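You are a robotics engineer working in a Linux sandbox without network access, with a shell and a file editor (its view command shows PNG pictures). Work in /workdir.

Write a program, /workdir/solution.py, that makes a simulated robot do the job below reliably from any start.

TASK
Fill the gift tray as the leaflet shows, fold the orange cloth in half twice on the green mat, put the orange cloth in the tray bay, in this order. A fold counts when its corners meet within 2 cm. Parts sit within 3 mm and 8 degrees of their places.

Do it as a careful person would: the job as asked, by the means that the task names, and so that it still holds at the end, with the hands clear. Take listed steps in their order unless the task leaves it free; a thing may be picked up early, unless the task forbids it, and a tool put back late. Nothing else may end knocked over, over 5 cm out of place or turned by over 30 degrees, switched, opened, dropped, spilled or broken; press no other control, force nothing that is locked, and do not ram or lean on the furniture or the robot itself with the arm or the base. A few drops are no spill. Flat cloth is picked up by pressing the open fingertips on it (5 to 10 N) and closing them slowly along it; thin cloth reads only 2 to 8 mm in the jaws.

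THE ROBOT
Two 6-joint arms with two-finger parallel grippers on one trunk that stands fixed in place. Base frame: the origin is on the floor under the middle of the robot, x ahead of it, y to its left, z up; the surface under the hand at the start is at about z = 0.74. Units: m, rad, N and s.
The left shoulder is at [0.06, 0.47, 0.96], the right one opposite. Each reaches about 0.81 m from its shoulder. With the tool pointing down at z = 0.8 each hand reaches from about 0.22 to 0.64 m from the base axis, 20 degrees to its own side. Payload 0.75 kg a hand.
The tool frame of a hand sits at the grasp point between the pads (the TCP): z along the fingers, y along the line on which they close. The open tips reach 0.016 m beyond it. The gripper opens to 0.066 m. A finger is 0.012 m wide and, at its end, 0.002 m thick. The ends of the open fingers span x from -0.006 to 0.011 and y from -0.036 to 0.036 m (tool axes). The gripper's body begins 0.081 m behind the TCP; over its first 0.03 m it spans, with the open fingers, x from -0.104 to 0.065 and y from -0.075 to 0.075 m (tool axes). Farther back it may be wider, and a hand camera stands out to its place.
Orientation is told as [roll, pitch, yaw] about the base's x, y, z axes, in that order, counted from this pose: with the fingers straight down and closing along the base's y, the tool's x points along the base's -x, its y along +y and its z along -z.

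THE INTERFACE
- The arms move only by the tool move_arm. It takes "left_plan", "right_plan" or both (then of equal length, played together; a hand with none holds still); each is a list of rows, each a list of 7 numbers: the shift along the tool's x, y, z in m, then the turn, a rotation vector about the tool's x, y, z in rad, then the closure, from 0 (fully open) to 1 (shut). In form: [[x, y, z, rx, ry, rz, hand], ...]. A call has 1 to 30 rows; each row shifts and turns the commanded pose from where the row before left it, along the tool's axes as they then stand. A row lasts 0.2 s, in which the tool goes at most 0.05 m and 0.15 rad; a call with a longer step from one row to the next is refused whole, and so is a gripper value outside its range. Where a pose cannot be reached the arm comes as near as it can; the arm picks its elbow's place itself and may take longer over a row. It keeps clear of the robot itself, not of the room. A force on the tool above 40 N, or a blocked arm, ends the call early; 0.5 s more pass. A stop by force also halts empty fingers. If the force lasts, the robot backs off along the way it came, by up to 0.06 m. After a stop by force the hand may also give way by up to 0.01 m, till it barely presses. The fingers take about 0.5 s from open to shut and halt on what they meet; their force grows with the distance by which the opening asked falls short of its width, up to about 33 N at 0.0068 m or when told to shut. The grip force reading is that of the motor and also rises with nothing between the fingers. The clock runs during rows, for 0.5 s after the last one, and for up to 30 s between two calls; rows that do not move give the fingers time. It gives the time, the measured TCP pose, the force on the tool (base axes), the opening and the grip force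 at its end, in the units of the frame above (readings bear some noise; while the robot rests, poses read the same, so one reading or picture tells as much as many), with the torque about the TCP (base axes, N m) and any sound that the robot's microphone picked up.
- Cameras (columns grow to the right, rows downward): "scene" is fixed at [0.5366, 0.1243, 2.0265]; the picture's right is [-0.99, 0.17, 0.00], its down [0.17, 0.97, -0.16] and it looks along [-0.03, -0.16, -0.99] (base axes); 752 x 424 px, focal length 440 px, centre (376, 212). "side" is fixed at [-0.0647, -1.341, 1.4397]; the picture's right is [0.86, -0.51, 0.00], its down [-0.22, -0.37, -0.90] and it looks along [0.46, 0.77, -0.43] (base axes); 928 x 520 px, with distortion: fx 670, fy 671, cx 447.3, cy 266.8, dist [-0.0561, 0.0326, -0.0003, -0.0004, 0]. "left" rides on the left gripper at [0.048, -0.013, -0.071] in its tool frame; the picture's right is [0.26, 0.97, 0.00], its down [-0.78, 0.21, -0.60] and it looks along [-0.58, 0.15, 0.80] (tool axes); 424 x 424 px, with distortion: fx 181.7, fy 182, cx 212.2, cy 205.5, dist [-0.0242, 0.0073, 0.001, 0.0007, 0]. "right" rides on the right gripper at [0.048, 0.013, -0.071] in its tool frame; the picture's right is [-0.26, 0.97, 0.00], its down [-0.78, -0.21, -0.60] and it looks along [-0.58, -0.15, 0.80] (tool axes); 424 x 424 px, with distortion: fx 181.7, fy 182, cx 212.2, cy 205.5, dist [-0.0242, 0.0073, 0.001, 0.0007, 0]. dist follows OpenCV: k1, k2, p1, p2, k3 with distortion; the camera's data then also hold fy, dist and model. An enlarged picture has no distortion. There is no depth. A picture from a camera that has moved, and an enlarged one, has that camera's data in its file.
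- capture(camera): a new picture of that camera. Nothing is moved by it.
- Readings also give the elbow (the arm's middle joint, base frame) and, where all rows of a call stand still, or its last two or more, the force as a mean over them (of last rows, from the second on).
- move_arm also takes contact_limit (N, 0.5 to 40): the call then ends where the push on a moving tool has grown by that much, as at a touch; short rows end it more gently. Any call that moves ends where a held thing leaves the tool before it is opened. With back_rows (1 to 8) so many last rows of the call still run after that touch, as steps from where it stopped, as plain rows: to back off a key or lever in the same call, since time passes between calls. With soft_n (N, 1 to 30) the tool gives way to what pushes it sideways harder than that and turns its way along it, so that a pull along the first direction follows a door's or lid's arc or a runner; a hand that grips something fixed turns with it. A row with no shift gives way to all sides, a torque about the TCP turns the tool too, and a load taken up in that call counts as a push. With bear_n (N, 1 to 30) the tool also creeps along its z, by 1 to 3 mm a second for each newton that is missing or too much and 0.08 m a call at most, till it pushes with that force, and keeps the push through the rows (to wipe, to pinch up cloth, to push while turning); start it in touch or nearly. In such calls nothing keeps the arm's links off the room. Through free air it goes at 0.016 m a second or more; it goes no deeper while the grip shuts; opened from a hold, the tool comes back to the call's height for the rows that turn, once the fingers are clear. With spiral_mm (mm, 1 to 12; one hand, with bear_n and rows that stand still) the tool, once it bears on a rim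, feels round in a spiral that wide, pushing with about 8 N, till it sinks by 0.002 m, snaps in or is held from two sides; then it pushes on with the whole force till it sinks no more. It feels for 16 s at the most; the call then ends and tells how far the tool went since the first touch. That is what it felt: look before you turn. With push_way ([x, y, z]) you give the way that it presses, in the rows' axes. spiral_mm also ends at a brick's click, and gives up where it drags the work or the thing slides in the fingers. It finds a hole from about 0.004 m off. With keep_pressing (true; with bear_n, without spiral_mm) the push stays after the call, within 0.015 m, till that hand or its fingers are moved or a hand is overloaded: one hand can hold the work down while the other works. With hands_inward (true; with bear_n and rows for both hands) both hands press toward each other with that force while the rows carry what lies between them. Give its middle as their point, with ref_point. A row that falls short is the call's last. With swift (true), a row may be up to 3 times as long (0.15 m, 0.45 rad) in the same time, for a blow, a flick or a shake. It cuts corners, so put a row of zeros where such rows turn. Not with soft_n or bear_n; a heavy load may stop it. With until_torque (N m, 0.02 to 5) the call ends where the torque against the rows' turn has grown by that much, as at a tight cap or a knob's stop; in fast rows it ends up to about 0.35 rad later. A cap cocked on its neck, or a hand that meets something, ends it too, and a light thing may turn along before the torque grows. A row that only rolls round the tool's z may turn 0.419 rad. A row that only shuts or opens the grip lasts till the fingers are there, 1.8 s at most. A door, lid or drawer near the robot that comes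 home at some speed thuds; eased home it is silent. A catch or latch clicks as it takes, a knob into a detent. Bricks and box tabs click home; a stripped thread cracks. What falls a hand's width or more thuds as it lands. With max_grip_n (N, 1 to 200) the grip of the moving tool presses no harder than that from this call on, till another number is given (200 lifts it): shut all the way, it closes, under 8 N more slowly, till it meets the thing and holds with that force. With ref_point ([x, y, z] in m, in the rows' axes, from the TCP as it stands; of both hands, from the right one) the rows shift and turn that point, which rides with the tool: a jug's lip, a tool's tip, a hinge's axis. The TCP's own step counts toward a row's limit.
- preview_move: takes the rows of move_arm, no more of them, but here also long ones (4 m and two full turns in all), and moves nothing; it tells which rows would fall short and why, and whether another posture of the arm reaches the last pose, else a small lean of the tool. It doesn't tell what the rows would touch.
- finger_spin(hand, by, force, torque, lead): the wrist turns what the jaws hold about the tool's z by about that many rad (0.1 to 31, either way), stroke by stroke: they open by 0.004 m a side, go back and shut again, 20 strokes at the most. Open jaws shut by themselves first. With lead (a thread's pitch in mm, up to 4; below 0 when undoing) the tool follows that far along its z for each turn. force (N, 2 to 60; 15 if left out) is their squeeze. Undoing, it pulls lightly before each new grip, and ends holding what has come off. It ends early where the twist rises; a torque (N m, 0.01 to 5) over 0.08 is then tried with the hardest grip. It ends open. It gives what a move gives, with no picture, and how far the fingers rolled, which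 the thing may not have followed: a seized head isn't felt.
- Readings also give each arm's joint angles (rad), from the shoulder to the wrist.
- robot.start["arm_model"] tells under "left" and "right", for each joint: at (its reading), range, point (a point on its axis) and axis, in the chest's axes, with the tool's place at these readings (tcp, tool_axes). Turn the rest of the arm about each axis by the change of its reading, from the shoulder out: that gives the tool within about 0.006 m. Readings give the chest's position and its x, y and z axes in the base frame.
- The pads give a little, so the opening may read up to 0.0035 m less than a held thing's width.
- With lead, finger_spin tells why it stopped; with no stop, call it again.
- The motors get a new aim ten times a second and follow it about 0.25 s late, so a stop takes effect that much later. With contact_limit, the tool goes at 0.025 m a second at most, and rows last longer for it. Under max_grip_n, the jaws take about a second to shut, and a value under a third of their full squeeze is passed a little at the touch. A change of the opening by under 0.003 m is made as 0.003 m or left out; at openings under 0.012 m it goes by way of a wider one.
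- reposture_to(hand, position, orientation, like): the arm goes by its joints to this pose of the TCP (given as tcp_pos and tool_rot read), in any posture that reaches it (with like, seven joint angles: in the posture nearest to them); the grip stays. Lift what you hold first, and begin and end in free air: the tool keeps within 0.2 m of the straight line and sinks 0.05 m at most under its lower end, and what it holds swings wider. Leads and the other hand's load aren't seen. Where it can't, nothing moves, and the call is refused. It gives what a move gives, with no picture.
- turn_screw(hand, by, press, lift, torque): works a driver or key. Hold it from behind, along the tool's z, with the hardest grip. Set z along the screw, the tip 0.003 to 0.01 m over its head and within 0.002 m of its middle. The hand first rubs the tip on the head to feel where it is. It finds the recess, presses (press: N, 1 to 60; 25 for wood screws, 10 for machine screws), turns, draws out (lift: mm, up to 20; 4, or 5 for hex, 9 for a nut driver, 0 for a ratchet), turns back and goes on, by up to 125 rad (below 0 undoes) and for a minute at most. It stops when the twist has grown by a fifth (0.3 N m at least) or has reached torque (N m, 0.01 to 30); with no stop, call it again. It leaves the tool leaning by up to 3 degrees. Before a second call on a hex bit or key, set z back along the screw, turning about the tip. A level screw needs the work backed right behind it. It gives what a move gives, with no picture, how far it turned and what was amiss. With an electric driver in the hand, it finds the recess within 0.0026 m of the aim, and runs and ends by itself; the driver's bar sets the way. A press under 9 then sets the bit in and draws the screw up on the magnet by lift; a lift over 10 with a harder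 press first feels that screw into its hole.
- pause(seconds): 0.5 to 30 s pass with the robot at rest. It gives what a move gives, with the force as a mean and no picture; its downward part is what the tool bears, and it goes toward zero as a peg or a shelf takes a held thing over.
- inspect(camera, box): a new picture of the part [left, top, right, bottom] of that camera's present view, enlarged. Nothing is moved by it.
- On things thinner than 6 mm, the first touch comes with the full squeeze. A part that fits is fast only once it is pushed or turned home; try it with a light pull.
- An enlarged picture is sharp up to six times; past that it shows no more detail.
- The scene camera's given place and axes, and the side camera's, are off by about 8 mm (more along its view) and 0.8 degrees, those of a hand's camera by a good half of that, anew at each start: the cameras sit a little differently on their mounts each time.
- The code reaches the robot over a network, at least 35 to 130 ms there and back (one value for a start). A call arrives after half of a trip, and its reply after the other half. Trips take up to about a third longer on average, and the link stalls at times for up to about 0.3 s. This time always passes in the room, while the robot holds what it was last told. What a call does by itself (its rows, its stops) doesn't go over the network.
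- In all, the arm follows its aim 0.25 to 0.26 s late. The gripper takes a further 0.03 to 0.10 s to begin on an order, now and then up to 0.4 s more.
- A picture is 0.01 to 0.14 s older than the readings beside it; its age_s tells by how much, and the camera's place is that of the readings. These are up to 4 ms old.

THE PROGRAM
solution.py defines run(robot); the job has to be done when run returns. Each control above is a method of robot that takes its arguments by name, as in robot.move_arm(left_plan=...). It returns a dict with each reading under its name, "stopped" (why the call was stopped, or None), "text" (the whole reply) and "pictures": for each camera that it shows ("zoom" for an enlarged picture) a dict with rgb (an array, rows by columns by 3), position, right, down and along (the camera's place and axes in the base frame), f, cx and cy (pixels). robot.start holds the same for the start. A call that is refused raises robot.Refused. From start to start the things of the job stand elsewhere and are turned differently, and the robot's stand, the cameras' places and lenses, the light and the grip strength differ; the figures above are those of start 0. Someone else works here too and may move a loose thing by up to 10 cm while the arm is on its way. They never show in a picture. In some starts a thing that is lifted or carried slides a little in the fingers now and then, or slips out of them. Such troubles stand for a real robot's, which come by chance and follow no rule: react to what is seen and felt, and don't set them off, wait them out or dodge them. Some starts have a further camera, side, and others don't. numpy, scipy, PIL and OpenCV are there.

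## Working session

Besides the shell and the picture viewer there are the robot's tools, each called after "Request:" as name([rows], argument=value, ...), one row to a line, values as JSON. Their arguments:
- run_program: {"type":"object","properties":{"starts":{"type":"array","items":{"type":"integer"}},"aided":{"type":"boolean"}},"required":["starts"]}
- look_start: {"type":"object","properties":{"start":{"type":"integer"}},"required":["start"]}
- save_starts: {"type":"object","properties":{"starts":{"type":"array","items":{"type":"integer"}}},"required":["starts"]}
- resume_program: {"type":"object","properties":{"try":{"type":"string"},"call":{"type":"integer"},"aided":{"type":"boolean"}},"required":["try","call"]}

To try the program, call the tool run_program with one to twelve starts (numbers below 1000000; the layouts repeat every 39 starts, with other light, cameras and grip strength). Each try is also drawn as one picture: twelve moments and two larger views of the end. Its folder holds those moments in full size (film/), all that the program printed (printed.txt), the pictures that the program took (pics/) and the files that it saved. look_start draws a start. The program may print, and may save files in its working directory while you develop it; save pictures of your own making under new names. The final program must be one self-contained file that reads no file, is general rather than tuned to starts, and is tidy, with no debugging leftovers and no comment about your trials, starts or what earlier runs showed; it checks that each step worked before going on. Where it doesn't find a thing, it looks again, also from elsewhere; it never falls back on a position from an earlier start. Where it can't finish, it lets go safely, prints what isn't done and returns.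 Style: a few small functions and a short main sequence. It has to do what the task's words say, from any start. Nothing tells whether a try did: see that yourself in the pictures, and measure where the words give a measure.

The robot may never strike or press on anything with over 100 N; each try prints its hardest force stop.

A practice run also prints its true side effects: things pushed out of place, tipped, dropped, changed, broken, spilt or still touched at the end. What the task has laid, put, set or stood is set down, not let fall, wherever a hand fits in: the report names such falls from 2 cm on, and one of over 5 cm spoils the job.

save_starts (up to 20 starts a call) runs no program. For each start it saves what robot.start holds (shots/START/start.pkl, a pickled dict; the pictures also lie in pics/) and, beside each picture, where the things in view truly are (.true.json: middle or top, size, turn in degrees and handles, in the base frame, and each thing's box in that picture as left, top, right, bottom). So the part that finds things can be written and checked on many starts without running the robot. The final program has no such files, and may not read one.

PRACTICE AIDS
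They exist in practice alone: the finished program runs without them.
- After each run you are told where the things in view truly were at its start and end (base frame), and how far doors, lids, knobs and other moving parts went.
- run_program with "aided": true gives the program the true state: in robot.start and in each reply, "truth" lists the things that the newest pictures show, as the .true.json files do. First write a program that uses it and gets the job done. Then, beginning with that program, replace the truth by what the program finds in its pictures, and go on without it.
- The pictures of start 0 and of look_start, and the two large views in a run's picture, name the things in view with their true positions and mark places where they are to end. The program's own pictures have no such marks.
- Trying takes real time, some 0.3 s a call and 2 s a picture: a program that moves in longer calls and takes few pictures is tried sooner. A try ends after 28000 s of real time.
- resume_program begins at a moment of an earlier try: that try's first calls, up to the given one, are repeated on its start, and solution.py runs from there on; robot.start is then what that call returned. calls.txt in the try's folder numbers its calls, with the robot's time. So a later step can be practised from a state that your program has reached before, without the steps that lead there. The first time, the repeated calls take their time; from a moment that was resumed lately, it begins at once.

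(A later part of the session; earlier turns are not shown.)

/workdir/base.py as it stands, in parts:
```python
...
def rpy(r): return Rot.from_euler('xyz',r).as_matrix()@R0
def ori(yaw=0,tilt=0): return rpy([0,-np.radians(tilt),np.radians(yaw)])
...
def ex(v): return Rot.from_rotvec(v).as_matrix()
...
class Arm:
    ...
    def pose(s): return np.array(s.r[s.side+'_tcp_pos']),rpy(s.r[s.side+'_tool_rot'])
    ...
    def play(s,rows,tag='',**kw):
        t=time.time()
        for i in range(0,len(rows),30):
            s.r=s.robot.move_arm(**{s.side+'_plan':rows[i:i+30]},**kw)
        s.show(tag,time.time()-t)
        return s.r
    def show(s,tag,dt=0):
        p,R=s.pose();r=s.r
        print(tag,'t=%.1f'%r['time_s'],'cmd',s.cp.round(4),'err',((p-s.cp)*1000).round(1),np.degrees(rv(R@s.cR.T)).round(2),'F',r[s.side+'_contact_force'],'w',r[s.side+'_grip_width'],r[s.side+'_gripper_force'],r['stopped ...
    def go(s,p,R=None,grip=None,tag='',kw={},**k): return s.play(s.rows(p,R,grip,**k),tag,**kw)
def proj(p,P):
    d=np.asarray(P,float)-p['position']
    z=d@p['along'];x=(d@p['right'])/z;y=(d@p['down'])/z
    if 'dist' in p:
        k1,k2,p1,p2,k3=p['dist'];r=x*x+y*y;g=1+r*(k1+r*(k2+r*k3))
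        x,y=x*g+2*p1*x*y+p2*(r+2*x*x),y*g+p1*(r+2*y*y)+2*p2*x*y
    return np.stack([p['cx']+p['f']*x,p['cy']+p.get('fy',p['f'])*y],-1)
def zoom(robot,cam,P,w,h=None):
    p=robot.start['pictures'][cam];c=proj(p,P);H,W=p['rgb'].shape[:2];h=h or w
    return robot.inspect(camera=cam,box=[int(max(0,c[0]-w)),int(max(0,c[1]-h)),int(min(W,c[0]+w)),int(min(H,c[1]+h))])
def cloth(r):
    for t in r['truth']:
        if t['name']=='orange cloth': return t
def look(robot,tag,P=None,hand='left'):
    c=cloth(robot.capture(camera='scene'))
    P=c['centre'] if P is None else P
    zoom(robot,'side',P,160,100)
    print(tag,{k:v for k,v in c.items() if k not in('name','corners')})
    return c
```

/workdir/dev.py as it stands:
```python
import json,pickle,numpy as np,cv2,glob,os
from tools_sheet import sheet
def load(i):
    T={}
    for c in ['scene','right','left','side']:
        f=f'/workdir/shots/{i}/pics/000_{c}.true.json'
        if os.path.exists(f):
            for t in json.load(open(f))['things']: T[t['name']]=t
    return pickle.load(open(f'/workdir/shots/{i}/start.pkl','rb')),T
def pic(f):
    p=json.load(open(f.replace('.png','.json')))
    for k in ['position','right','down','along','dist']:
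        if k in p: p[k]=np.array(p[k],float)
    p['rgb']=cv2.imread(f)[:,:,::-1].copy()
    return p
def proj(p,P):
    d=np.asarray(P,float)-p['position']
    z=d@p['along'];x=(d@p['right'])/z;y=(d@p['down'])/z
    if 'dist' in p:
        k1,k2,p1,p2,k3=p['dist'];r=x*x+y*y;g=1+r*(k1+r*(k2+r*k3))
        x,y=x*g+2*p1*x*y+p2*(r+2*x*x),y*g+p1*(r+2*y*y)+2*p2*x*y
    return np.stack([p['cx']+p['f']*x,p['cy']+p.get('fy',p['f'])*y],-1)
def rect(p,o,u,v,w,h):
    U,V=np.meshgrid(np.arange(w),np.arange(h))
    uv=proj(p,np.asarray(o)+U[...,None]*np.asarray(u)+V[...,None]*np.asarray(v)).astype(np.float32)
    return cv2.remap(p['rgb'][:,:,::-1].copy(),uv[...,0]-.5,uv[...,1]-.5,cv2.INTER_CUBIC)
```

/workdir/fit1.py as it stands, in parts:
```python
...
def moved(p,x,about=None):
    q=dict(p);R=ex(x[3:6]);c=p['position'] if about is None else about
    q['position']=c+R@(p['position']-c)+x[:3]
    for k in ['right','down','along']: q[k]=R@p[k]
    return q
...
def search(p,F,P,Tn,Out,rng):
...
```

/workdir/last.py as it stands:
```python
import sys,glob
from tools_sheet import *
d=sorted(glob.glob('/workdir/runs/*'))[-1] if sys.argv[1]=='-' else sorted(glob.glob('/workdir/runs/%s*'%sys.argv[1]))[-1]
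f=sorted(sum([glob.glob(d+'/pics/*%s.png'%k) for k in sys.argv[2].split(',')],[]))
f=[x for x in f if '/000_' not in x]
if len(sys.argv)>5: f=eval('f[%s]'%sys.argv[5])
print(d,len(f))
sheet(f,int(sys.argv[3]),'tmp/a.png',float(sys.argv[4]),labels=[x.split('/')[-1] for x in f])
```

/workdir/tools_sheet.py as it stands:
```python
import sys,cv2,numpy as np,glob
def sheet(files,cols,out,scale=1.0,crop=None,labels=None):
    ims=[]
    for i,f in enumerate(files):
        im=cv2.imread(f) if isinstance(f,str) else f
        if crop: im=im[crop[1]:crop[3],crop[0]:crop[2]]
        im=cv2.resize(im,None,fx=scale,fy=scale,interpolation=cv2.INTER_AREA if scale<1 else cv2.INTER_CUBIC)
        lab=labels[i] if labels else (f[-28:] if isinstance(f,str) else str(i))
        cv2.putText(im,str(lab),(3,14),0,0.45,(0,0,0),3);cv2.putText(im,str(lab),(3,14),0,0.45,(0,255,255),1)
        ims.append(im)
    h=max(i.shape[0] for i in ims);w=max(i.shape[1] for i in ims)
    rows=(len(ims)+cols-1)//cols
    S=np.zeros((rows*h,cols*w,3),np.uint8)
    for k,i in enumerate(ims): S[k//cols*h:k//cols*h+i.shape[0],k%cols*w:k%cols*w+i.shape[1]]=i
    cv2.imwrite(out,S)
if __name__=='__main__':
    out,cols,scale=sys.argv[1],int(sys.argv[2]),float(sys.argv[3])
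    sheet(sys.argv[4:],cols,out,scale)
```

View /workdir/tmp/a.png

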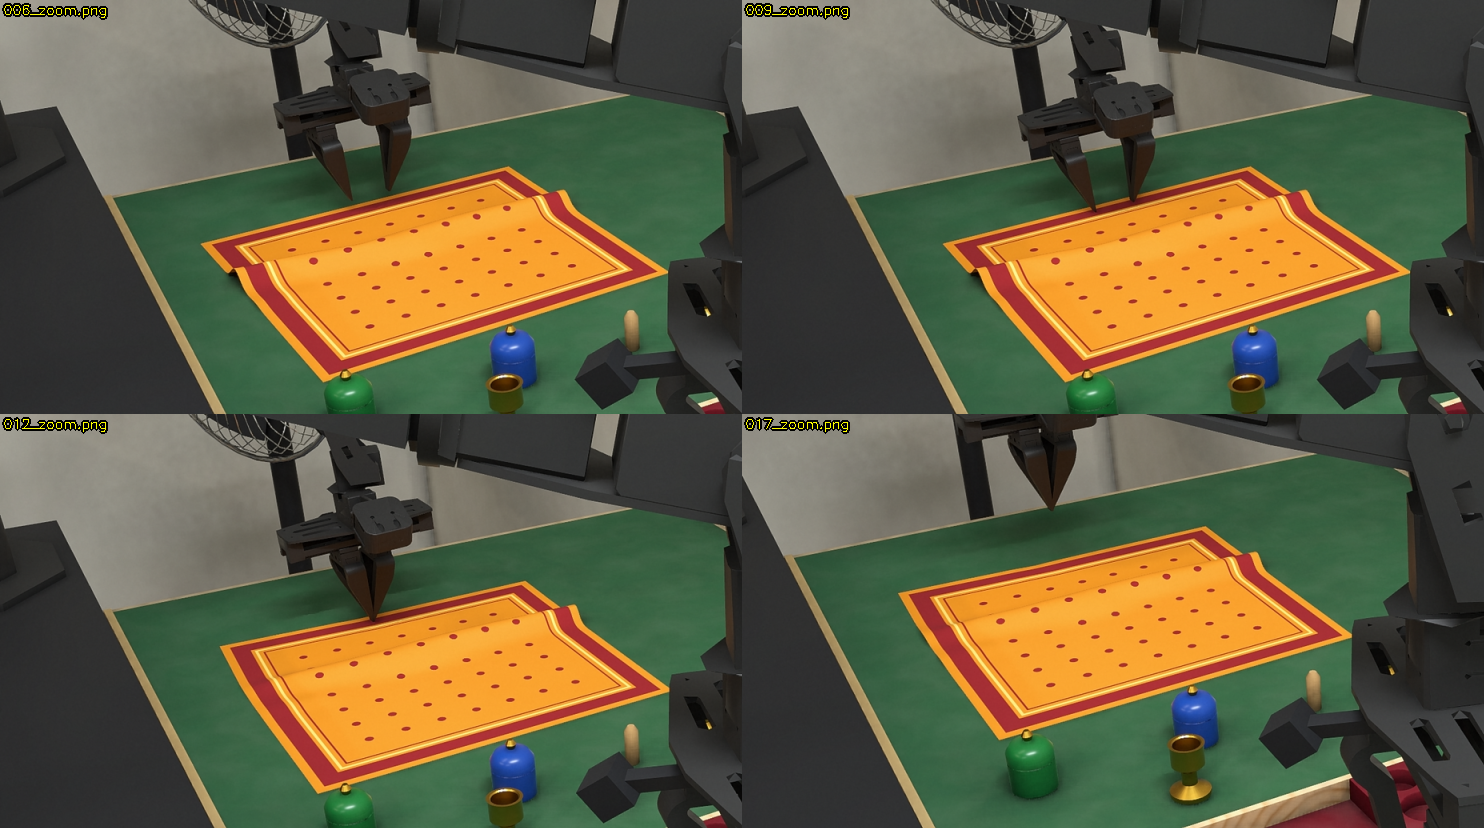

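```bash
cd /workdir; cat >> base.py <<'E'
up=np.array([0,0,1.])
def pinch(robot,l,P,R,g0=0,f=7,n=14):
    l.go(P+up*.06,R,grip=g0)
    l.go(P+up*.026,step=.015)
    l.play([[0,0,0,0,0,0,g0]]*6,'bear',bear_n=f)
    l.play([[0,0,0,0,0,0,g] for g in np.linspace(g0,1,n)]+[[0,0,0,0,0,0,1]]*2,'shut',bear_n=f);l.grip=1
    l.cp=l.pose()[0]
E
cat base.py > solution.py; cat >> solution.py <<'E'
def run(robot):
    a=Arm(robot,'right');l=Arm(robot,'left')
    c=cloth(robot.start)
    a.go([.3,-.6,1.0],ori(-20))
    for name,d,dy,i in [('along',.015,0,0),('across_in',.045,90,0),('across_out',.01,90,0),('middle',.17,0,0)]:
        C=np.array(c['own_corners'])
        A=(C[0]+C[3])/2;B=(C[1]+C[2])/2;u=(B-A)/np.linalg.norm(B-A)
        yaw=np.degrees(np.arctan2(u[1],u[0]))
        P=A+u*d;P[2]=.74
        print('=====',name)
        pinch(robot,l,P,ori(yaw+dy))
        zoom(robot,'side',P,90,55)
        l.go(l.cp+up*.06,step=.01,tag='lift')
        look(robot,'lifted',P)
        l.go(P+up*.025,step=.01)
        l.go(l.cp,grip=0,n=4)
        l.go(l.cp+up*.06)
        c=look(robot,'end',P)
E
```

```text
(no output)
```

Request:
run_program(starts=[17], aided=true)

```text
start 17: the program ran to its end; ended at 72 s after 53 calls; force stops 0; side effects: none; picture: runs/008_start17/film.png
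truly, at the start (base frame, m): incense stand middle [0.486, -0.073, 0.757], turned 167.0 degrees; blue powder jar middle [0.42, -0.018, 0.765], turned -57.0 degrees; brass bell middle [0.582, -0.05, 0.779], turned 103.0 degrees; green powder jar middle [0.285, -0.017, 0.765], turned 127.0 degrees; brass candlestick middle [0.384, -0.091, 0.763], turned 160.0 degrees; white candle middle [0.578, -0.11, 0.765], turned -104.0 degrees; stubby incense stick middle [0.526, -0.023, 0.758], turned 131.0 degrees; orange cloth middle [0.441, 0.24, 0.742], its own corners [[0.259, 0.391, 0.74], [0.284, 0.062, 0.74], [0.623, 0.088, 0.74], [0.598, 0.417, 0.74]], 100% lying open; green mat top [0.547, 0.02, 0.74], turned -90.0 degrees; tray bay top [0.365, -0.285, 0.745], turned -90.0 degrees; red-lined gift tray middle [0.396, -0.285, 0.752], turned -90.0 degrees
truly, at the end (base frame, m): incense stand middle [0.486, -0.073, 0.757], turned 167.0 degrees; blue powder jar middle [0.42, -0.018, 0.765], turned -57.0 degrees; brass bell middle [0.582, -0.05, 0.779], turned 103.0 degrees; green powder jar middle [0.285, -0.017, 0.765], turned 127.0 degrees; brass candlestick middle [0.384, -0.091, 0.763], turned 160.0 degrees; white candle middle [0.578, -0.11, 0.765], turned -104.0 degrees; stubby incense stick middle [0.526, -0.023, 0.758], turned 131.0 degrees; orange cloth middle [0.453, 0.258, 0.744], its own corners [[0.309, 0.413, 0.74], [0.29, 0.111, 0.74], [0.607, 0.091, 0.74], [0.592, 0.427, 0.74]], 85% lying open; green mat top [0.547, 0.02, 0.74], turned -90.0 degrees; tray bay top [0.365, -0.285, 0.745], turned -90.0 degrees; gold parcel middle [0.337, -0.675, 0.757], turned -85.0 degrees; wick packet middle [0.447, -0.675, 0.755], turned -93.0 degrees; teal box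 lid flap middle [0.412, -0.783, 0.741], turned to 0.0 degrees (shut 90.0, open 0.0); teal box left lid wing middle [0.275, -0.896, 0.741], turned to 0.0 degrees (shut 90.0, open 0.0); teal box lid middle [0.412, -0.9, 0.741], turned to 0.0 degrees (shut 90.0, open 0.0); red-lined gift tray middle [0.396, -0.285, 0.752], turned -90.0 degrees
truly, parts that move: teal box lid flap turns from 90 (shut) to 0 (open) degrees: 0 at the start, 0 to 0 on the way, 0 at the end; teal box left lid wing turns from 90 (shut) to 0 (open) degrees: 0 at the start, 0 to 0 on the way, 0 at the end; teal box lid turns from 90 (shut) to 0 (open) degrees: 0 at the start, 0 to 0 on the way, 0 at the end
.5
 t=41.7 cmd [0.4505 0.4035 0.766 ] err [-1.1 -1.3 -2.2] [-0.69 -0.28 -0.15] F [1.5, 0.3, 3.9] w 0.066 0.1  rt 0.8
bear t=43.4 cmd [0.4505 0.4035 0.766 ] err [-1.  -1.8 -9.1] [-0.81 -0.51 -0.61] F [-2.4, 2.1, 13.4] w 0.0658 0.0  rt 2.2
shut t=47.6 cmd [0.4505 0.4035 0.766 ] err [ -0.2 -10.   -8.7] [-1.26 -0.85 -0.33] F [0.0, -2.6, 12.0] w 0.0 25.4  rt 9.1
lift t=49.4 cmd [0.4503 0.3935 0.8173] err [ -9.1   9.5 -15.8] [-0.69  1.43  0.09] F [0.0, 0.6, -6.2] w 0.0 26.1  rt 2.4
lifted {'centre': [0.45, 0.259, 0.741], 'top_z': 0.749, 'own_corners': [[0.296, 0.433, 0.74], [0.279, 0.094, 0.74], [0.619, 0.091, 0.74], [0.606, 0.43, 0.74]], 'lies_open': 0.98}
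 t=51.4 cmd [0.4505 0.4035 0.765 ] err [-0.9  7.7 -2.9] [-0.8  -0.29  0.08] F [1.7, -0.9, 2.8] w 0.0 25.8  rt 1.1
 t=53.5 cmd [0.4505 0.4035 0.765 ] err [-2.2  8.  -4.2] [-0.69 -0.28 -0.09] F [0.3, 0.3, 2.7] w 0.066 0.1  rt 1.4
 t=54.5 cmd [0.4505 0.4035 0.825 ] err [ -9.1   9.2 -15.1] [-0.51  1.2  -0.14] F [-0.7, -0.6, -6.0] w 0.066 0.0  rt 0.7
end {'centre': [0.45, 0.259, 0.741], 'top_z': 0.749, 'own_corners': [[0.296, 0.433, 0.74], [0.279, 0.094, 0.74], [0.619, 0.091, 0.74], [0.606, 0.43, 0.74]], 'lies_open': 0.98}
===== middle
 t=58.1 cmd [0.45   0.2615 0.8   ] err [-4. 11. -4.] [-0.4   0.17  0.04] F [-7.4, 4.2, 1.4] w 0.066 0.1  rt 1.3
 t=59.2 cmd [0.45   0.2615 0.766 ] err [-2.6  9.7 -1.2] [-0.51  0.18 -0.13] F [-1.5, 0.5, 2.6] w 0.066 0.0  rt 0.6
bear t=61.0 cmd [0.45   0.2615 0.766 ] err [-1.5  9.2 -7.9] [-0.57  0.01 -0.36] F [-5.7, 3.3, 14.3] w 0.066 0.1  rt 2.8
shut t=65.6 cmd [0.45   0.2615 0.766 ] err [ 0.2  7.4 -8.6] [-0.92 -0.57 -0.18] F [-2.1, 0.5, 10.9] w 0.0016 33.1  rt 9.6
lift t=67.4 cmd [0.4502 0.2689 0.8174] err [ -8.3   4.5 -17.9] [ 0.01  1.43 -0.25] F [1.9, -0.7, -5.9] w 0.0016 33.0  rt 4.7
lifted {'centre': [0.454, 0.261, 0.753], 'top_z': 0.798, 'own_corners': [[0.305, 0.403, 0.74], [0.296, 0.119, 0.74], [0.603, 0.096, 0.74], [0.593, 0.424, 0.74]], 'lies_open': 0.82}
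 t=69.3 cmd [0.45   0.2615 0.765 ] err [-4.7  6.2 -5.3] [-0.4   0.52 -0.19] F [-5.8, 3.4, 3.0] w 0.0016 33.0  rt 5.1
 t=71.3 cmd [0.45   0.2615 0.765 ] err [-4.4  6.6 -5.4] [-0.34  0.4  -0.13] F [1.4, 0.4, 0.9] w 0.0655 0.0  rt 4.4
 t=72.2 cmd [0.45   0.2615 0.825 ] err [ -7.2   7.  -19. ] [ 0.3   1.43 -0.13] F [0.2, 0.0, -6.0] w 0.0655 0.1  rt 1.3
end {'centre': [0.453, 0.258, 0.744], 'top_z': 0.773, 'own_corners': [[0.309, 0.413, 0.74], [0.29, 0.111, 0.74], [0.607, 0.091, 0.74], [0.592, 0.427, 0.74]], 'lies_open': 0.85}
```

```bash
cd /workdir; python3 last.py - zoom 3 0.55; grep -E "==|shut|lift" $(ls -d runs/*|tail -1)/printed.txt | head -8
```

```text
/workdir/runs/008_start17 12
===== along
shut t=15.2 cmd [0.4296 0.389  0.766 ] err [ 2.5 -4.1 -8.6] [-1.   -0.48 -0.06] F [-4.1, 1.1, 10.2] w 0.0 22.0  rt 10.5
lift t=17.0 cmd [0.4321 0.3849 0.8174] err [ -8.4   1.3 -14.2] [-0.52  1.57 -0.12] F [-0.9, 0.1, -6.7] w 0.0 22.8  rt 2.1
lifted {'centre': [0.45, 0.242, 0.741], 'top_z': 0.755, 'own_corners': [[0.292, 0.414, 0.74], [0.28, 0.075, 0.74], [0.62, 0.073, 0.74], [0.613, 0.413, 0.74]], 'lies_open': 1.0}
===== across_in
shut t=32.4 cmd [0.4522 0.3685 0.766 ] err [-0.7  3.1 -8.8] [-0.8  -0.4   0.42] F [-6.4, 1.5, 11.7] w 0.0 24.9  rt 10.0
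lift t=34.2 cmd [0.4515 0.3716 0.8172] err [ -8.8   0.  -14.6] [-0.28  1.32  0.14] F [1.1, -0.7, -5.3] w 0.0 25.2  rt 2.2
lifted {'centre': [0.45, 0.24, 0.742], 'top_z': 0.76, 'own_corners': [[0.297, 0.414, 0.74], [0.28, 0.075, 0.74], [0.62, 0.074, 0.74], [0.604, 0.413, 0.74]], 'lies_open': 0.98}
```

View /workdir/tmp/a.png

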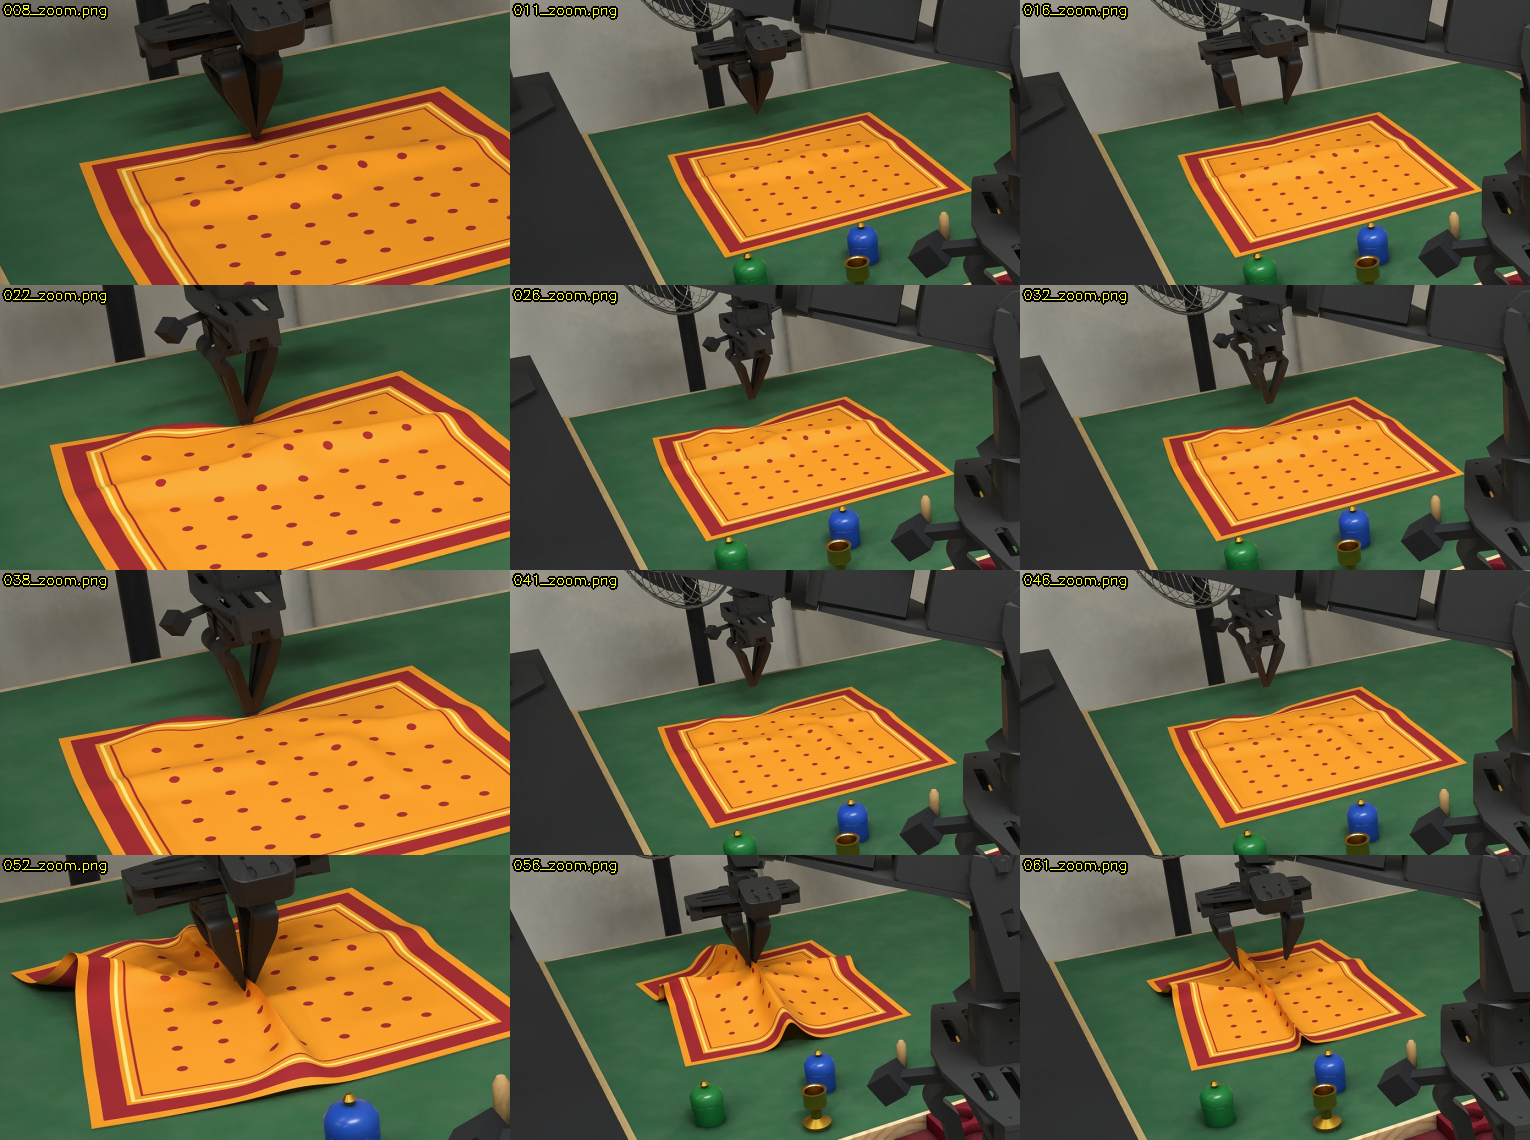

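```bash
cd /workdir; python3 - <<'E'
from dev import *
T,D=pickle.load(open('runs/006_start8/data1.pkl','rb'))
ims=[]
for tag,r,P,cp,cR in [D[-7],D[-5]]:
    im=P['right']['rgb'][:,:,::-1]
    im=(255*(im/255.)**.45).astype(np.uint8)
    im=cv2.resize(im[100:],None,fx=2,fy=2,interpolation=cv2.INTER_CUBIC)
    ims.append(im)
sheet(ims,2,'tmp/a.png')
E
```

```text
(no output)
```

View /workdir/tmp/a.png

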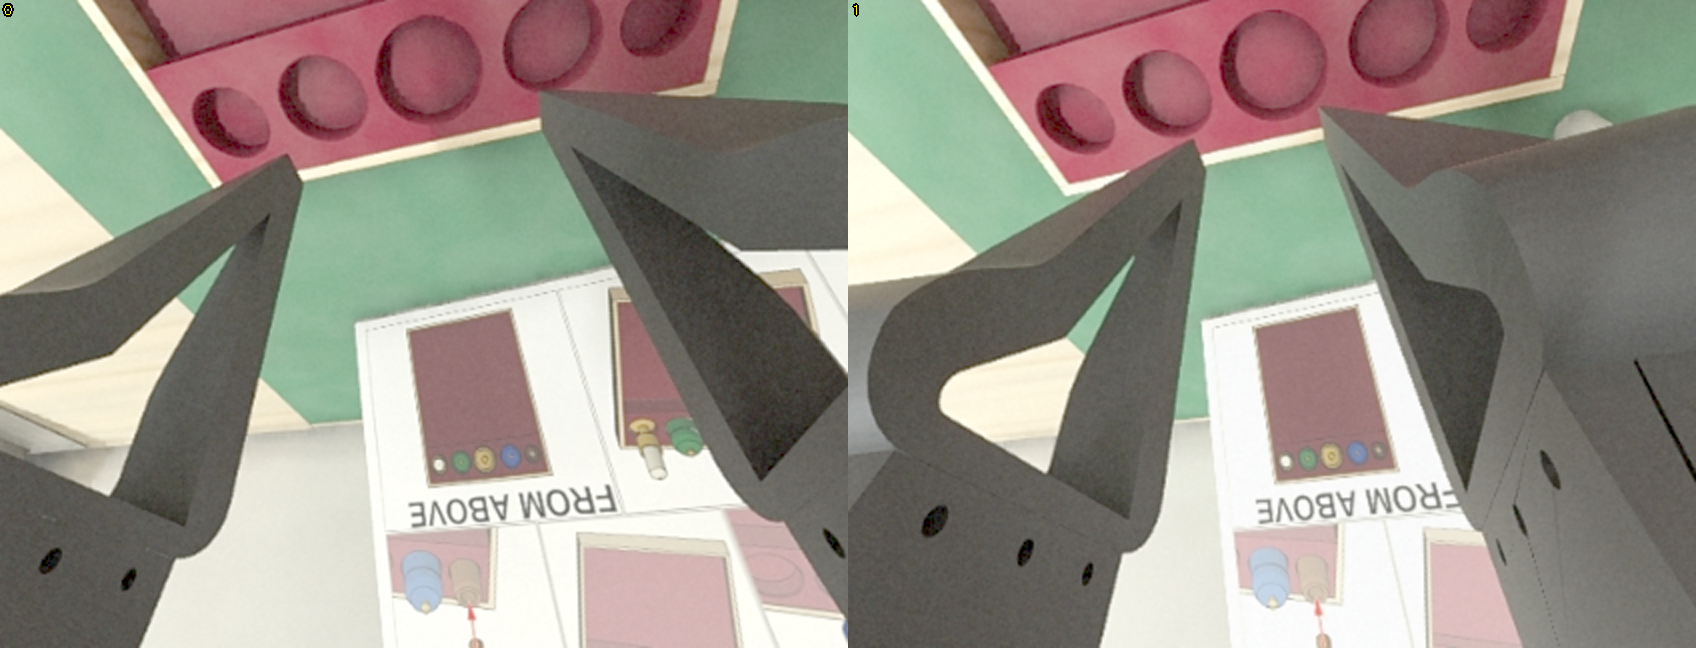

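```bash
cd /workdir; cat > fit2.py <<'E'
from fit1 import *
from scipy.sparse import lil_matrix
def toolcam(p,tcp,R):
    q=dict(p);q['position']=R.T@(p['position']-tcp)
    for k in ['right','down','along']: q[k]=R.T@p[k]
    return q
def lines(sh,w):
    ax,ay,az,bx,by,bz,cx,cy,dx,dy=sh
    P=[];Tn=[];O=[]
    for sg in(1,-1):
        m=np.array([1,sg,1.]);o=np.array([0,w/2,0])
        A,B,C,D=[(np.array(v)+o)*m for v in [(ax,ay,az),(bx,by,bz),(cx,cy,-.04),(dx,dy,-.015)]]
        for a,b,n,out in [(A,B,6,[0,-1,.3]),(B,C,14,[0,-1,0]),(A,D,14,[1,0,.5])]:
            t=np.linspace(.15,.85 if n<10 else 1,n)[:,None];P.append(a+t*(b-a));Tn.append(np.tile(b-a,(n,1)));O.append(np.tile(np.array(out)*m,(n,1)))
    return map(np.vstack,(P,Tn,O))
def F(p):
    I=gaussian_filter(p['rgb'].astype(float),(.6,.6,0)).max(2);return np.log(np.minimum(I,110)+25)*.5,np.zeros(I.shape,bool)
def F2(p):
    I=gaussian_filter(p['rgb'].astype(float),(.6,.6,0)).max(2);return I/255,np.zeros(I.shape,bool)
V=[]
for i in range(40):
    s,T=load(i)
    for side in['left','right']:
        V.append((toolcam(s['pictures'][side],np.array(s[side+'_tcp_pos']),rpy(s[side+'_tool_rot'])),s[side+'_grip_width'],2*i+(side=='right')))
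print([ (v[0]['position'].round(4),v[0]['f'],v[0]['cx']) for v in V[:6]])
T,D=pickle.load(open('runs/006_start8/data1.pkl','rb'))
for k,w in [(-7,.066),(-6,.0495),(-5,.033)]:
    q=dict(V[17][0]);q['rgb']=D[k][2]['right']['rgb'];V.append((q,w,17))
sh=np.array([.006,.001,.016,-.006,0,.016,-.017,0,.012,.018]);X=np.zeros((80,6))
for it,rng in enumerate([22,16,10,6,4,3,3]):
    M=[]
    for p,w,k in V:
        f=F(p) if rng>4 else F2(p);P,Tn,O=lines(sh,w);M.append(search(moved(p,X[k]),(-f[0],f[1]),P,Tn,O,rng))
    def res(x):
        r=[];sh=x[:10];X=x[10:].reshape(-1,6)
        for (p,w,k),(m,n,ok) in zip(V,M):
            P,_,_=lines(sh,w);r.append((((proj(moved(p,X[k]),P)-m)*n).sum(1)*ok)*(3 if len(r)>=80 else 1))
        return np.r_[np.concatenate(r),(X/[.004,.004,.004,.007,.007,.007]).ravel()*.5]
    S=lil_matrix((len(V)*68+480,490));S[:len(V)*68,:10]=1
    for j,(p,w,k) in enumerate(V): S[j*68:j*68+68,10+6*k:16+6*k]=1
    for j in range(480): S[len(V)*68+j,10+j]=1
    r=least_squares(res,np.r_[sh,X.ravel()],jac_sparsity=S,loss='soft_l1',f_scale=max(.4,rng/8),x_scale=1e-3,max_nfev=15)
    sh=r.x[:10];X=r.x[10:].reshape(-1,6);print((sh*1e3).round(2),np.median(abs(r.fun[:-480])),np.percentile(abs(r.fun[:-480]),90),np.mean([m[2].mean() for m in M]))
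print('mean',X[::2].mean(0).round(4),X[1::2].mean(0).round(4),'std',X.std(0).round(4),abs(X).max(0).round(4),X[17])
ims=[]
for p,w,k in V[:5]+V[-1:]:
    im=cv2.resize((255*(p['rgb'][100:360,40:424,::-1]/255.)**.5).astype(np.uint8),None,fx=1.5,fy=1.5)
    for u in proj(moved(p,X[k]),list(lines(sh,w))[0]): cv2.circle(im,tuple(((u-[40,100])*1.5).astype(int)),1,(0,0,255),-1)
    ims.append(im)
sheet(ims,3,'tmp/a.png')
E
python3 fit2.py
```

```text
[(array([ 0.048 , -0.0118, -0.0706]), 181.7, 212.2), (array([ 0.048 ,  0.0118, -0.0705]), 181.7, 212.2), (array([ 0.0489, -0.0131, -0.071 ]), 181.7, 212.2), (array([ 0.0473,  0.0136, -0.0707]), 181.7, 212.2), (array([ 0.0482, -0.0133, -0.071 ]), 181.7, 212.2), (array([ 0.0482,  0.0139, -0.0706]), 181.7, 212.2)]
[  7.21   1.34  19.63  -5.34   2.07  14.5  -24.44   6.99  12.18  22.56] 0.5171884064752024 2.5654504775369027 0.9337349397590361
[  6.51   1.94  20.93  -3.37   1.74  18.82 -23.81   7.27  14.51  15.72] 0.3237423716529057 1.1109986225161876 0.9688164422395463
[  7.07   1.78  20.31  -2.41   1.05  18.44 -22.77   6.63  14.83  15.59] 0.2692982886261499 0.7487084645644708 0.9643869596031183
[  7.1    1.76  20.32  -2.28   0.91  18.13 -22.6    6.5   14.81  15.7 ] 0.2389454660954221 0.6745391744208998 0.9608433734939759
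[  8.44   0.58  17.75  -1.35   0.06  16.52 -21.35   5.55  15.12  14.78] 0.08826895348656032 0.3177160833889758 0.8835931963146704
[  8.39   0.64  17.72  -1.4    0.08  16.44 -21.26   5.52  15.11  14.63] 0.07789006107520956 0.31471515546479073 0.8819985825655563
[  8.38   0.65  17.73  -1.39   0.08  16.44 -21.24   5.5   15.11  14.64] 0.0751691552831831 0.31747521857623273 0.8805811481218992
mean [ 0.0006 -0.0004 -0.0006  0.0019  0.0005 -0.0042] [-0.0007 -0.0003  0.0007  0.0004 -0.0003  0.0048] std [0.0043 0.0029 0.0046 0.0046 0.0044 0.0068] [0.0105 0.009  0.0119 0.0122 0.0138 0.0156] [-0.00532927  0.00193066 -0.00029836  0.00127441 -0.00077465 -0.00404511]
```

View /workdir/tmp/a.png

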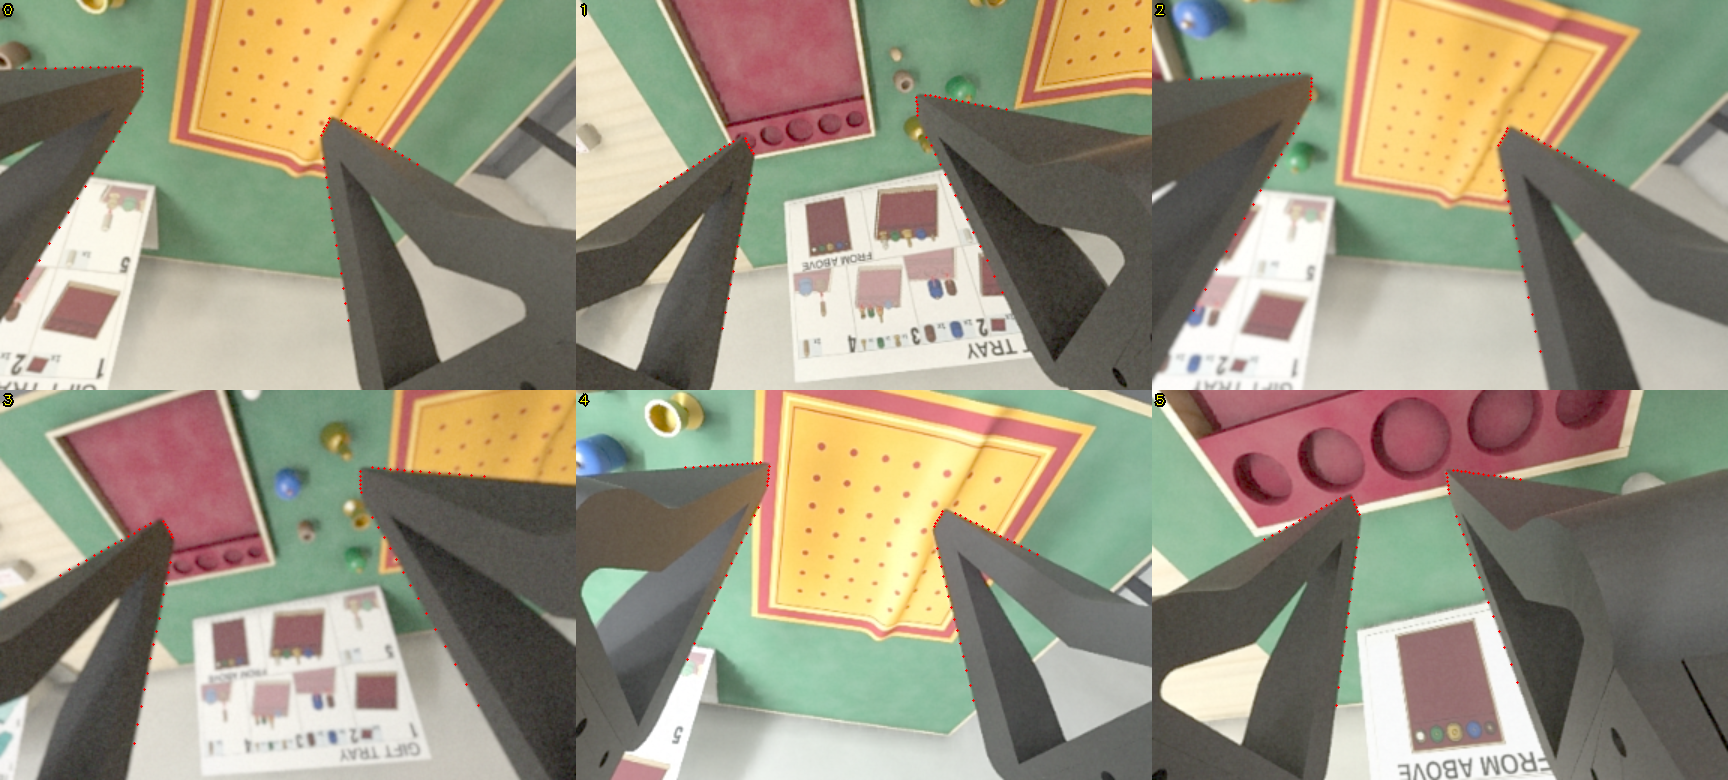

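```bash
cd /workdir; cat base.py > solution.py; cat >> solution.py <<'E'
def run(robot):
    a=Arm(robot,'right');l=Arm(robot,'left')
    T={t['name']:t for t in robot.start['truth']}
    tr=np.array(T['red-lined gift tray']['centre'])
    D=[];rng=np.random.default_rng(int(robot.start['right_tcp_pos'][2]*1e4))
    def keep(tag,r,arm=a):
        D.append((tag,arm.side,{k:v for k,v in arm.r.items() if k!='pictures'},list(r['pictures'].values())[0] if r else None,arm.cp.copy(),arm.cR.copy()))
    def aim(P,side):
        return None
    l.go([.25,.45,1.0],ori(0))
    a.go([.25,-.62,1.0],ori(-30))
    keep('scene',robot.capture(camera='scene'))
    f=robot.start['pictures']['scene']['f']/1.27
    keep('scenez',zoom(robot,'scene',tr+[.05,.1,0],f*.3))
    keep('scenez',zoom(robot,'scene',tr+[.14,.19,0],f*.16))
    keep('scenez',zoom(robot,'scene',tr+[-.06,.19,0],f*.16))
    poses=[(-.05,0,.93,0,0),(.05,0,.9,0,0),(.116,-.09,.87,90,0),(.116,-.09,.87,80,15),(.116,-.05,.87,45,0),(.116,.09,.87,-90,0),(.116,.09,.87,-45,0),(.1,.2,.88,-90,0),(0,.2,.88,-90,0),(-.1,.22,.88,-45,0),(-.12,.15,.88,0,0),(-.12,.15,.88,10,20),(0,.15,.88,0,0),(0,.15,.88,-40,-15),(.1,.15,.88,-120,-10),(-.1,-.05,.88,40,0),(-.1,-.05,.88,30,25),(0,-.12,.88,70,0),(-.05,0,.93,0,0),(.05,0,.9,0,0)]
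    for (dx,dy,z,yaw,tilt) in poses:
        a.go([tr[0]+dx,tr[1]+dy,z],ori(yaw,tilt),hold=1)
        keep('hand',robot.capture(camera='right'))
    for k in range(8):
        p=a.cp.copy();R=a.cR.copy()
        a.go(p+rng.normal(0,.012,3),ex(rng.normal(0,.06,3))@R,n=2);keep('fr',None)
        a.go(p,R,n=2);keep('hand',robot.capture(camera='right'))
    for n in ['incense stand','brass candlestick']:
        c=np.array(T[n]['centre'])
        if np.hypot(c[0]-.06,c[1]+.47)>.55: continue
        a.go([c[0],c[1],.9],ori(0));a.go([c[0]+.02,c[1],.85],ori(0));r=robot.capture(camera='right');u=proj(r['pictures']['right'],c).clip(50,374)
        keep('top',robot.inspect(camera='right',box=[int(u[0]-50),int(u[1]-50),int(u[0]+50),int(u[1]+50)]))
    a.go([.25,-.62,1.0],ori(-30))
    c=np.array(T['orange cloth']['centre'])
    for (dx,dy,z,yaw,tilt) in [(-.1,0,.95,0,0),(-.1,-.1,.9,-45,0),(-.1,-.1,.9,-90,0),(0,.1,.9,-90,0),(.1,.1,.88,-90,0),(.1,.1,.88,-135,0),(-.15,.1,.85,-45,0),(-.15,.1,.85,-20,20),(-.15,-.1,.88,30,0),(-.1,0,.95,0,0)]:
        l.go([c[0]+dx,c[1]+dy,z],ori(yaw,tilt),hold=1)
        keep('hand',robot.capture(camera='left'),l)
    pickle.dump((T,{k:v for k,v in robot.start.items()},D),open('data2.pkl','wb'))
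E
sed -i 's/^    def show(s,tag,dt=0):/    def show(s,tag,dt=0):\n        if not tag: return/' base.py solution.py
```

```text
(no output)
```

Request:
run_program(starts=[13,34,4], aided=true)

```text
start 13: the program ran to its end; ended at 105 s after 99 calls; force stops 0; side effects: none; picture: runs/009_start13/film.png
truly, at the start (base frame, m): incense stand middle [0.277, -0.192, 0.757], turned 1.0 degrees; blue powder jar middle [0.357, -0.191, 0.765], turned 112.0 degrees; brass bell middle [0.58, -0.113, 0.779], turned 8.0 degrees; green powder jar middle [0.468, -0.143, 0.765], turned 134.0 degrees; brass candlestick middle [0.452, -0.204, 0.763], turned -104.0 degrees; white candle middle [0.334, -0.13, 0.765], turned -80.0 degrees; stubby incense stick middle [0.569, -0.223, 0.758], turned -69.0 degrees; orange cloth middle [0.431, 0.154, 0.742], its own corners [[0.245, 0.3, 0.74], [0.278, -0.027, 0.74], [0.617, 0.006, 0.74], [0.583, 0.335, 0.74]], 100% lying open; green mat top [0.547, -0.08, 0.74], turned -90.0 degrees; tray bay top [0.365, -0.385, 0.745], turned -90.0 degrees; red-lined gift tray middle [0.396, -0.385, 0.752], turned -90.0 degrees; leaflet middle [0.759, -0.236, 0.873], turned -82.0 degrees
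truly, at the end (base frame, m): incense stand middle [0.277, -0.192, 0.757], turned 1.0 degrees; blue powder jar middle [0.357, -0.191, 0.765], turned 112.0 degrees; brass bell middle [0.58, -0.113, 0.779], turned 8.0 degrees; green powder jar middle [0.468, -0.143, 0.765], turned 134.0 degrees; brass candlestick middle [0.452, -0.204, 0.763], turned -104.0 degrees; white candle middle [0.334, -0.13, 0.765], turned -80.0 degrees; stubby incense stick middle [0.569, -0.223, 0.758], turned -69.0 degrees; orange cloth middle [0.431, 0.154, 0.742], its own corners [[0.245, 0.3, 0.74], [0.278, -0.027, 0.74], [0.617, 0.006, 0.74], [0.583, 0.335, 0.74]], 100% lying open; green mat top [0.547, -0.08, 0.74], turned -90.0 degrees; tray bay top [0.365, -0.385, 0.745], turned -90.0 degrees; gold parcel middle [0.337, -0.775, 0.757], turned -85.0 degrees; wick packet middle [0.447, -0.775, 0.755], turned -93.0 degrees; red-lined gift tray middle [0.396, -0.385, 0.752], turned -90.0 degrees; teal box lid flap middle [0.412, -0.883, 0.741], turned to 0.0 degrees (shut 90.0, open 0.0)
truly, parts that move: floor fan vanes turns from 0 (shut) to 180 (open) degrees: 0 at the start, 0 to 0 on the way, 0 at the end; teal box lid flap turns from 90 (shut) to 0 (open) degrees: 0 at the start, 0 to 0 on the way, 0 at the end

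start 34: the program ran to its end; ended at 112 s after 99 calls; force stops 0; side effects: none; picture: runs/009_start34/film.png
truly, at the start (base frame, m): incense stand middle [0.471, -0.134, 0.757], turned 20.0 degrees; blue powder jar middle [0.343, -0.13, 0.765], turned -40.0 degrees; brass bell middle [0.609, -0.19, 0.779], turned -133.0 degrees; green powder jar middle [0.267, -0.167, 0.765], turned -94.0 degrees; brass candlestick middle [0.416, -0.165, 0.763], turned -80.0 degrees; white candle middle [0.498, -0.219, 0.765], turned 105.0 degrees; stubby incense stick middle [0.342, -0.198, 0.758], turned -126.0 degrees; orange cloth middle [0.406, 0.141, 0.742], its own corners [[0.237, 0.306, 0.74], [0.235, -0.023, 0.74], [0.575, -0.026, 0.74], [0.577, 0.305, 0.74]], 100% lying open; green mat top [0.547, -0.08, 0.74], turned -90.0 degrees; tray bay top [0.365, -0.385, 0.745], turned -90.0 degrees; red-lined gift tray middle [0.396, -0.385, 0.752], turned -90.0 degrees
truly, at the end (base frame, m): incense stand middle [0.471, -0.134, 0.757], turned 20.0 degrees; blue powder jar middle [0.343, -0.13, 0.765], turned -40.0 degrees; brass bell middle [0.609, -0.19, 0.779], turned -133.0 degrees; green powder jar middle [0.267, -0.167, 0.765], turned -94.0 degrees; brass candlestick middle [0.416, -0.165, 0.763], turned -80.0 degrees; white candle middle [0.498, -0.219, 0.765], turned 105.0 degrees; stubby incense stick middle [0.342, -0.198, 0.758], turned -126.0 degrees; orange cloth middle [0.406, 0.141, 0.742], its own corners [[0.237, 0.306, 0.74], [0.235, -0.023, 0.74], [0.575, -0.026, 0.74], [0.577, 0.305, 0.74]], 100% lying open; green mat top [0.547, -0.08, 0.74], turned -90.0 degrees; tray bay top [0.365, -0.385, 0.745], turned -90.0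 degrees; gold parcel middle [0.337, -0.775, 0.757], turned -85.0 degrees; wick packet middle [0.447, -0.775, 0.755], turned -93.0 degrees; red-lined gift tray middle [0.396, -0.385, 0.752], turned -90.0 degrees; teal box lid flap middle [0.412, -0.883, 0.741], turned to 0.0 degrees (shut 90.0, open 0.0)
truly, parts that move: floor fan vanes turns from 0 (shut) to 180 (open) degrees: 0 at the start, 0 to 0 on the way, 0 at the end; teal box lid flap turns from 90 (shut) to 0 (open) degrees: 0 at the start, 0 to 0 on the way, 0 at the end

start 4: the program ran to its end; ended at 106 s after 95 calls; force stops 0; side effects: none; picture: runs/009_start4/film.png
truly, at the start (base frame, m): incense stand middle [0.59, -0.137, 0.757], turned 95.0 degrees; blue powder jar middle [0.322, -0.124, 0.765], turned 82.0 degrees; brass bell middle [0.39, -0.111, 0.779], turned -34.0 degrees; green powder jar middle [0.518, -0.048, 0.765], turned -55.0 degrees; brass candlestick middle [0.321, -0.058, 0.763], turned -177.0 degrees; white candle middle [0.411, -0.001, 0.765], turned 153.0 degrees; stubby incense stick middle [0.364, 0.001, 0.758], turned -146.0 degrees; orange cloth middle [0.451, 0.258, 0.742], its own corners [[0.299, 0.439, 0.74], [0.265, 0.111, 0.74], [0.603, 0.075, 0.74], [0.637, 0.404, 0.74]], 100% lying open; green mat top [0.547, 0.02, 0.74], turned -90.0 degrees; tray bay top [0.365, -0.285, 0.745], turned -90.0 degrees; red-lined gift tray middle [0.396, -0.285, 0.752], turned -90.0 degrees
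truly, at the end (base frame, m): incense stand middle [0.59, -0.137, 0.757], turned 95.0 degrees; blue powder jar middle [0.322, -0.124, 0.765], turned 82.0 degrees; brass bell middle [0.39, -0.111, 0.779], turned -34.0 degrees; green powder jar middle [0.518, -0.048, 0.765], turned -55.0 degrees; brass candlestick middle [0.321, -0.058, 0.763], turned -177.0 degrees; white candle middle [0.411, -0.001, 0.765], turned 153.0 degrees; stubby incense stick middle [0.364, 0.001, 0.758], turned -146.0 degrees; orange cloth middle [0.451, 0.258, 0.742], its own corners [[0.299, 0.439, 0.74], [0.265, 0.111, 0.74], [0.603, 0.075, 0.74], [0.637, 0.404, 0.74]], 100% lying open; green mat top [0.547, 0.02, 0.74], turned -90.0 degrees; tray bay top [0.365, -0.285, 0.745], turned -90.0 degrees; gold parcel middle [0.337, -0.675, 0.757], turned -85.0 degrees; wick packet middle [0.447, -0.675, 0.755], turned -93.0 degrees; teal box lid flap middle [0.412, -0.783, 0.741], turned to 0.0 degrees (shut 90.0, open 0.0); teal box left lid wing middle [0.275, -0.896, 0.741], turned to 0.0 degrees (shut 90.0, open 0.0); teal box lid middle [0.412, -0.9, 0.741], turned to 0.0 degrees (shut 90.0, open 0.0)
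truly, parts that move: teal box lid flap turns from 90 (shut) to 0 (open) degrees: 0 at the start, 0 to 0 on the way, 0 at the end; teal box left lid wing turns from 90 (shut) to 0 (open) degrees: 0 at the start, 0 to 0 on the way, 0 at the end; teal box lid turns from 90 (shut) to 0 (open) degrees: 0 at the start, 0 to 0 on the way, 0 at the end
```

```bash
cd /workdir; ls runs; python3 - <<'E'
from dev import *
ims=[]
for f in sorted(glob.glob('runs/*/data2.pkl')):
    T,S,D=pickle.load(open(f,'rb'))
    ims+=[d[3]['rgb'][:,:,::-1] for d in D if d[0]=='top']
sheet(ims,6,'tmp/a.png',.75)
E
```

```text
003_start5
004_start5
005_start0
006_start8
007_start17
008_start17
009_start13
009_start34
009_start4
```

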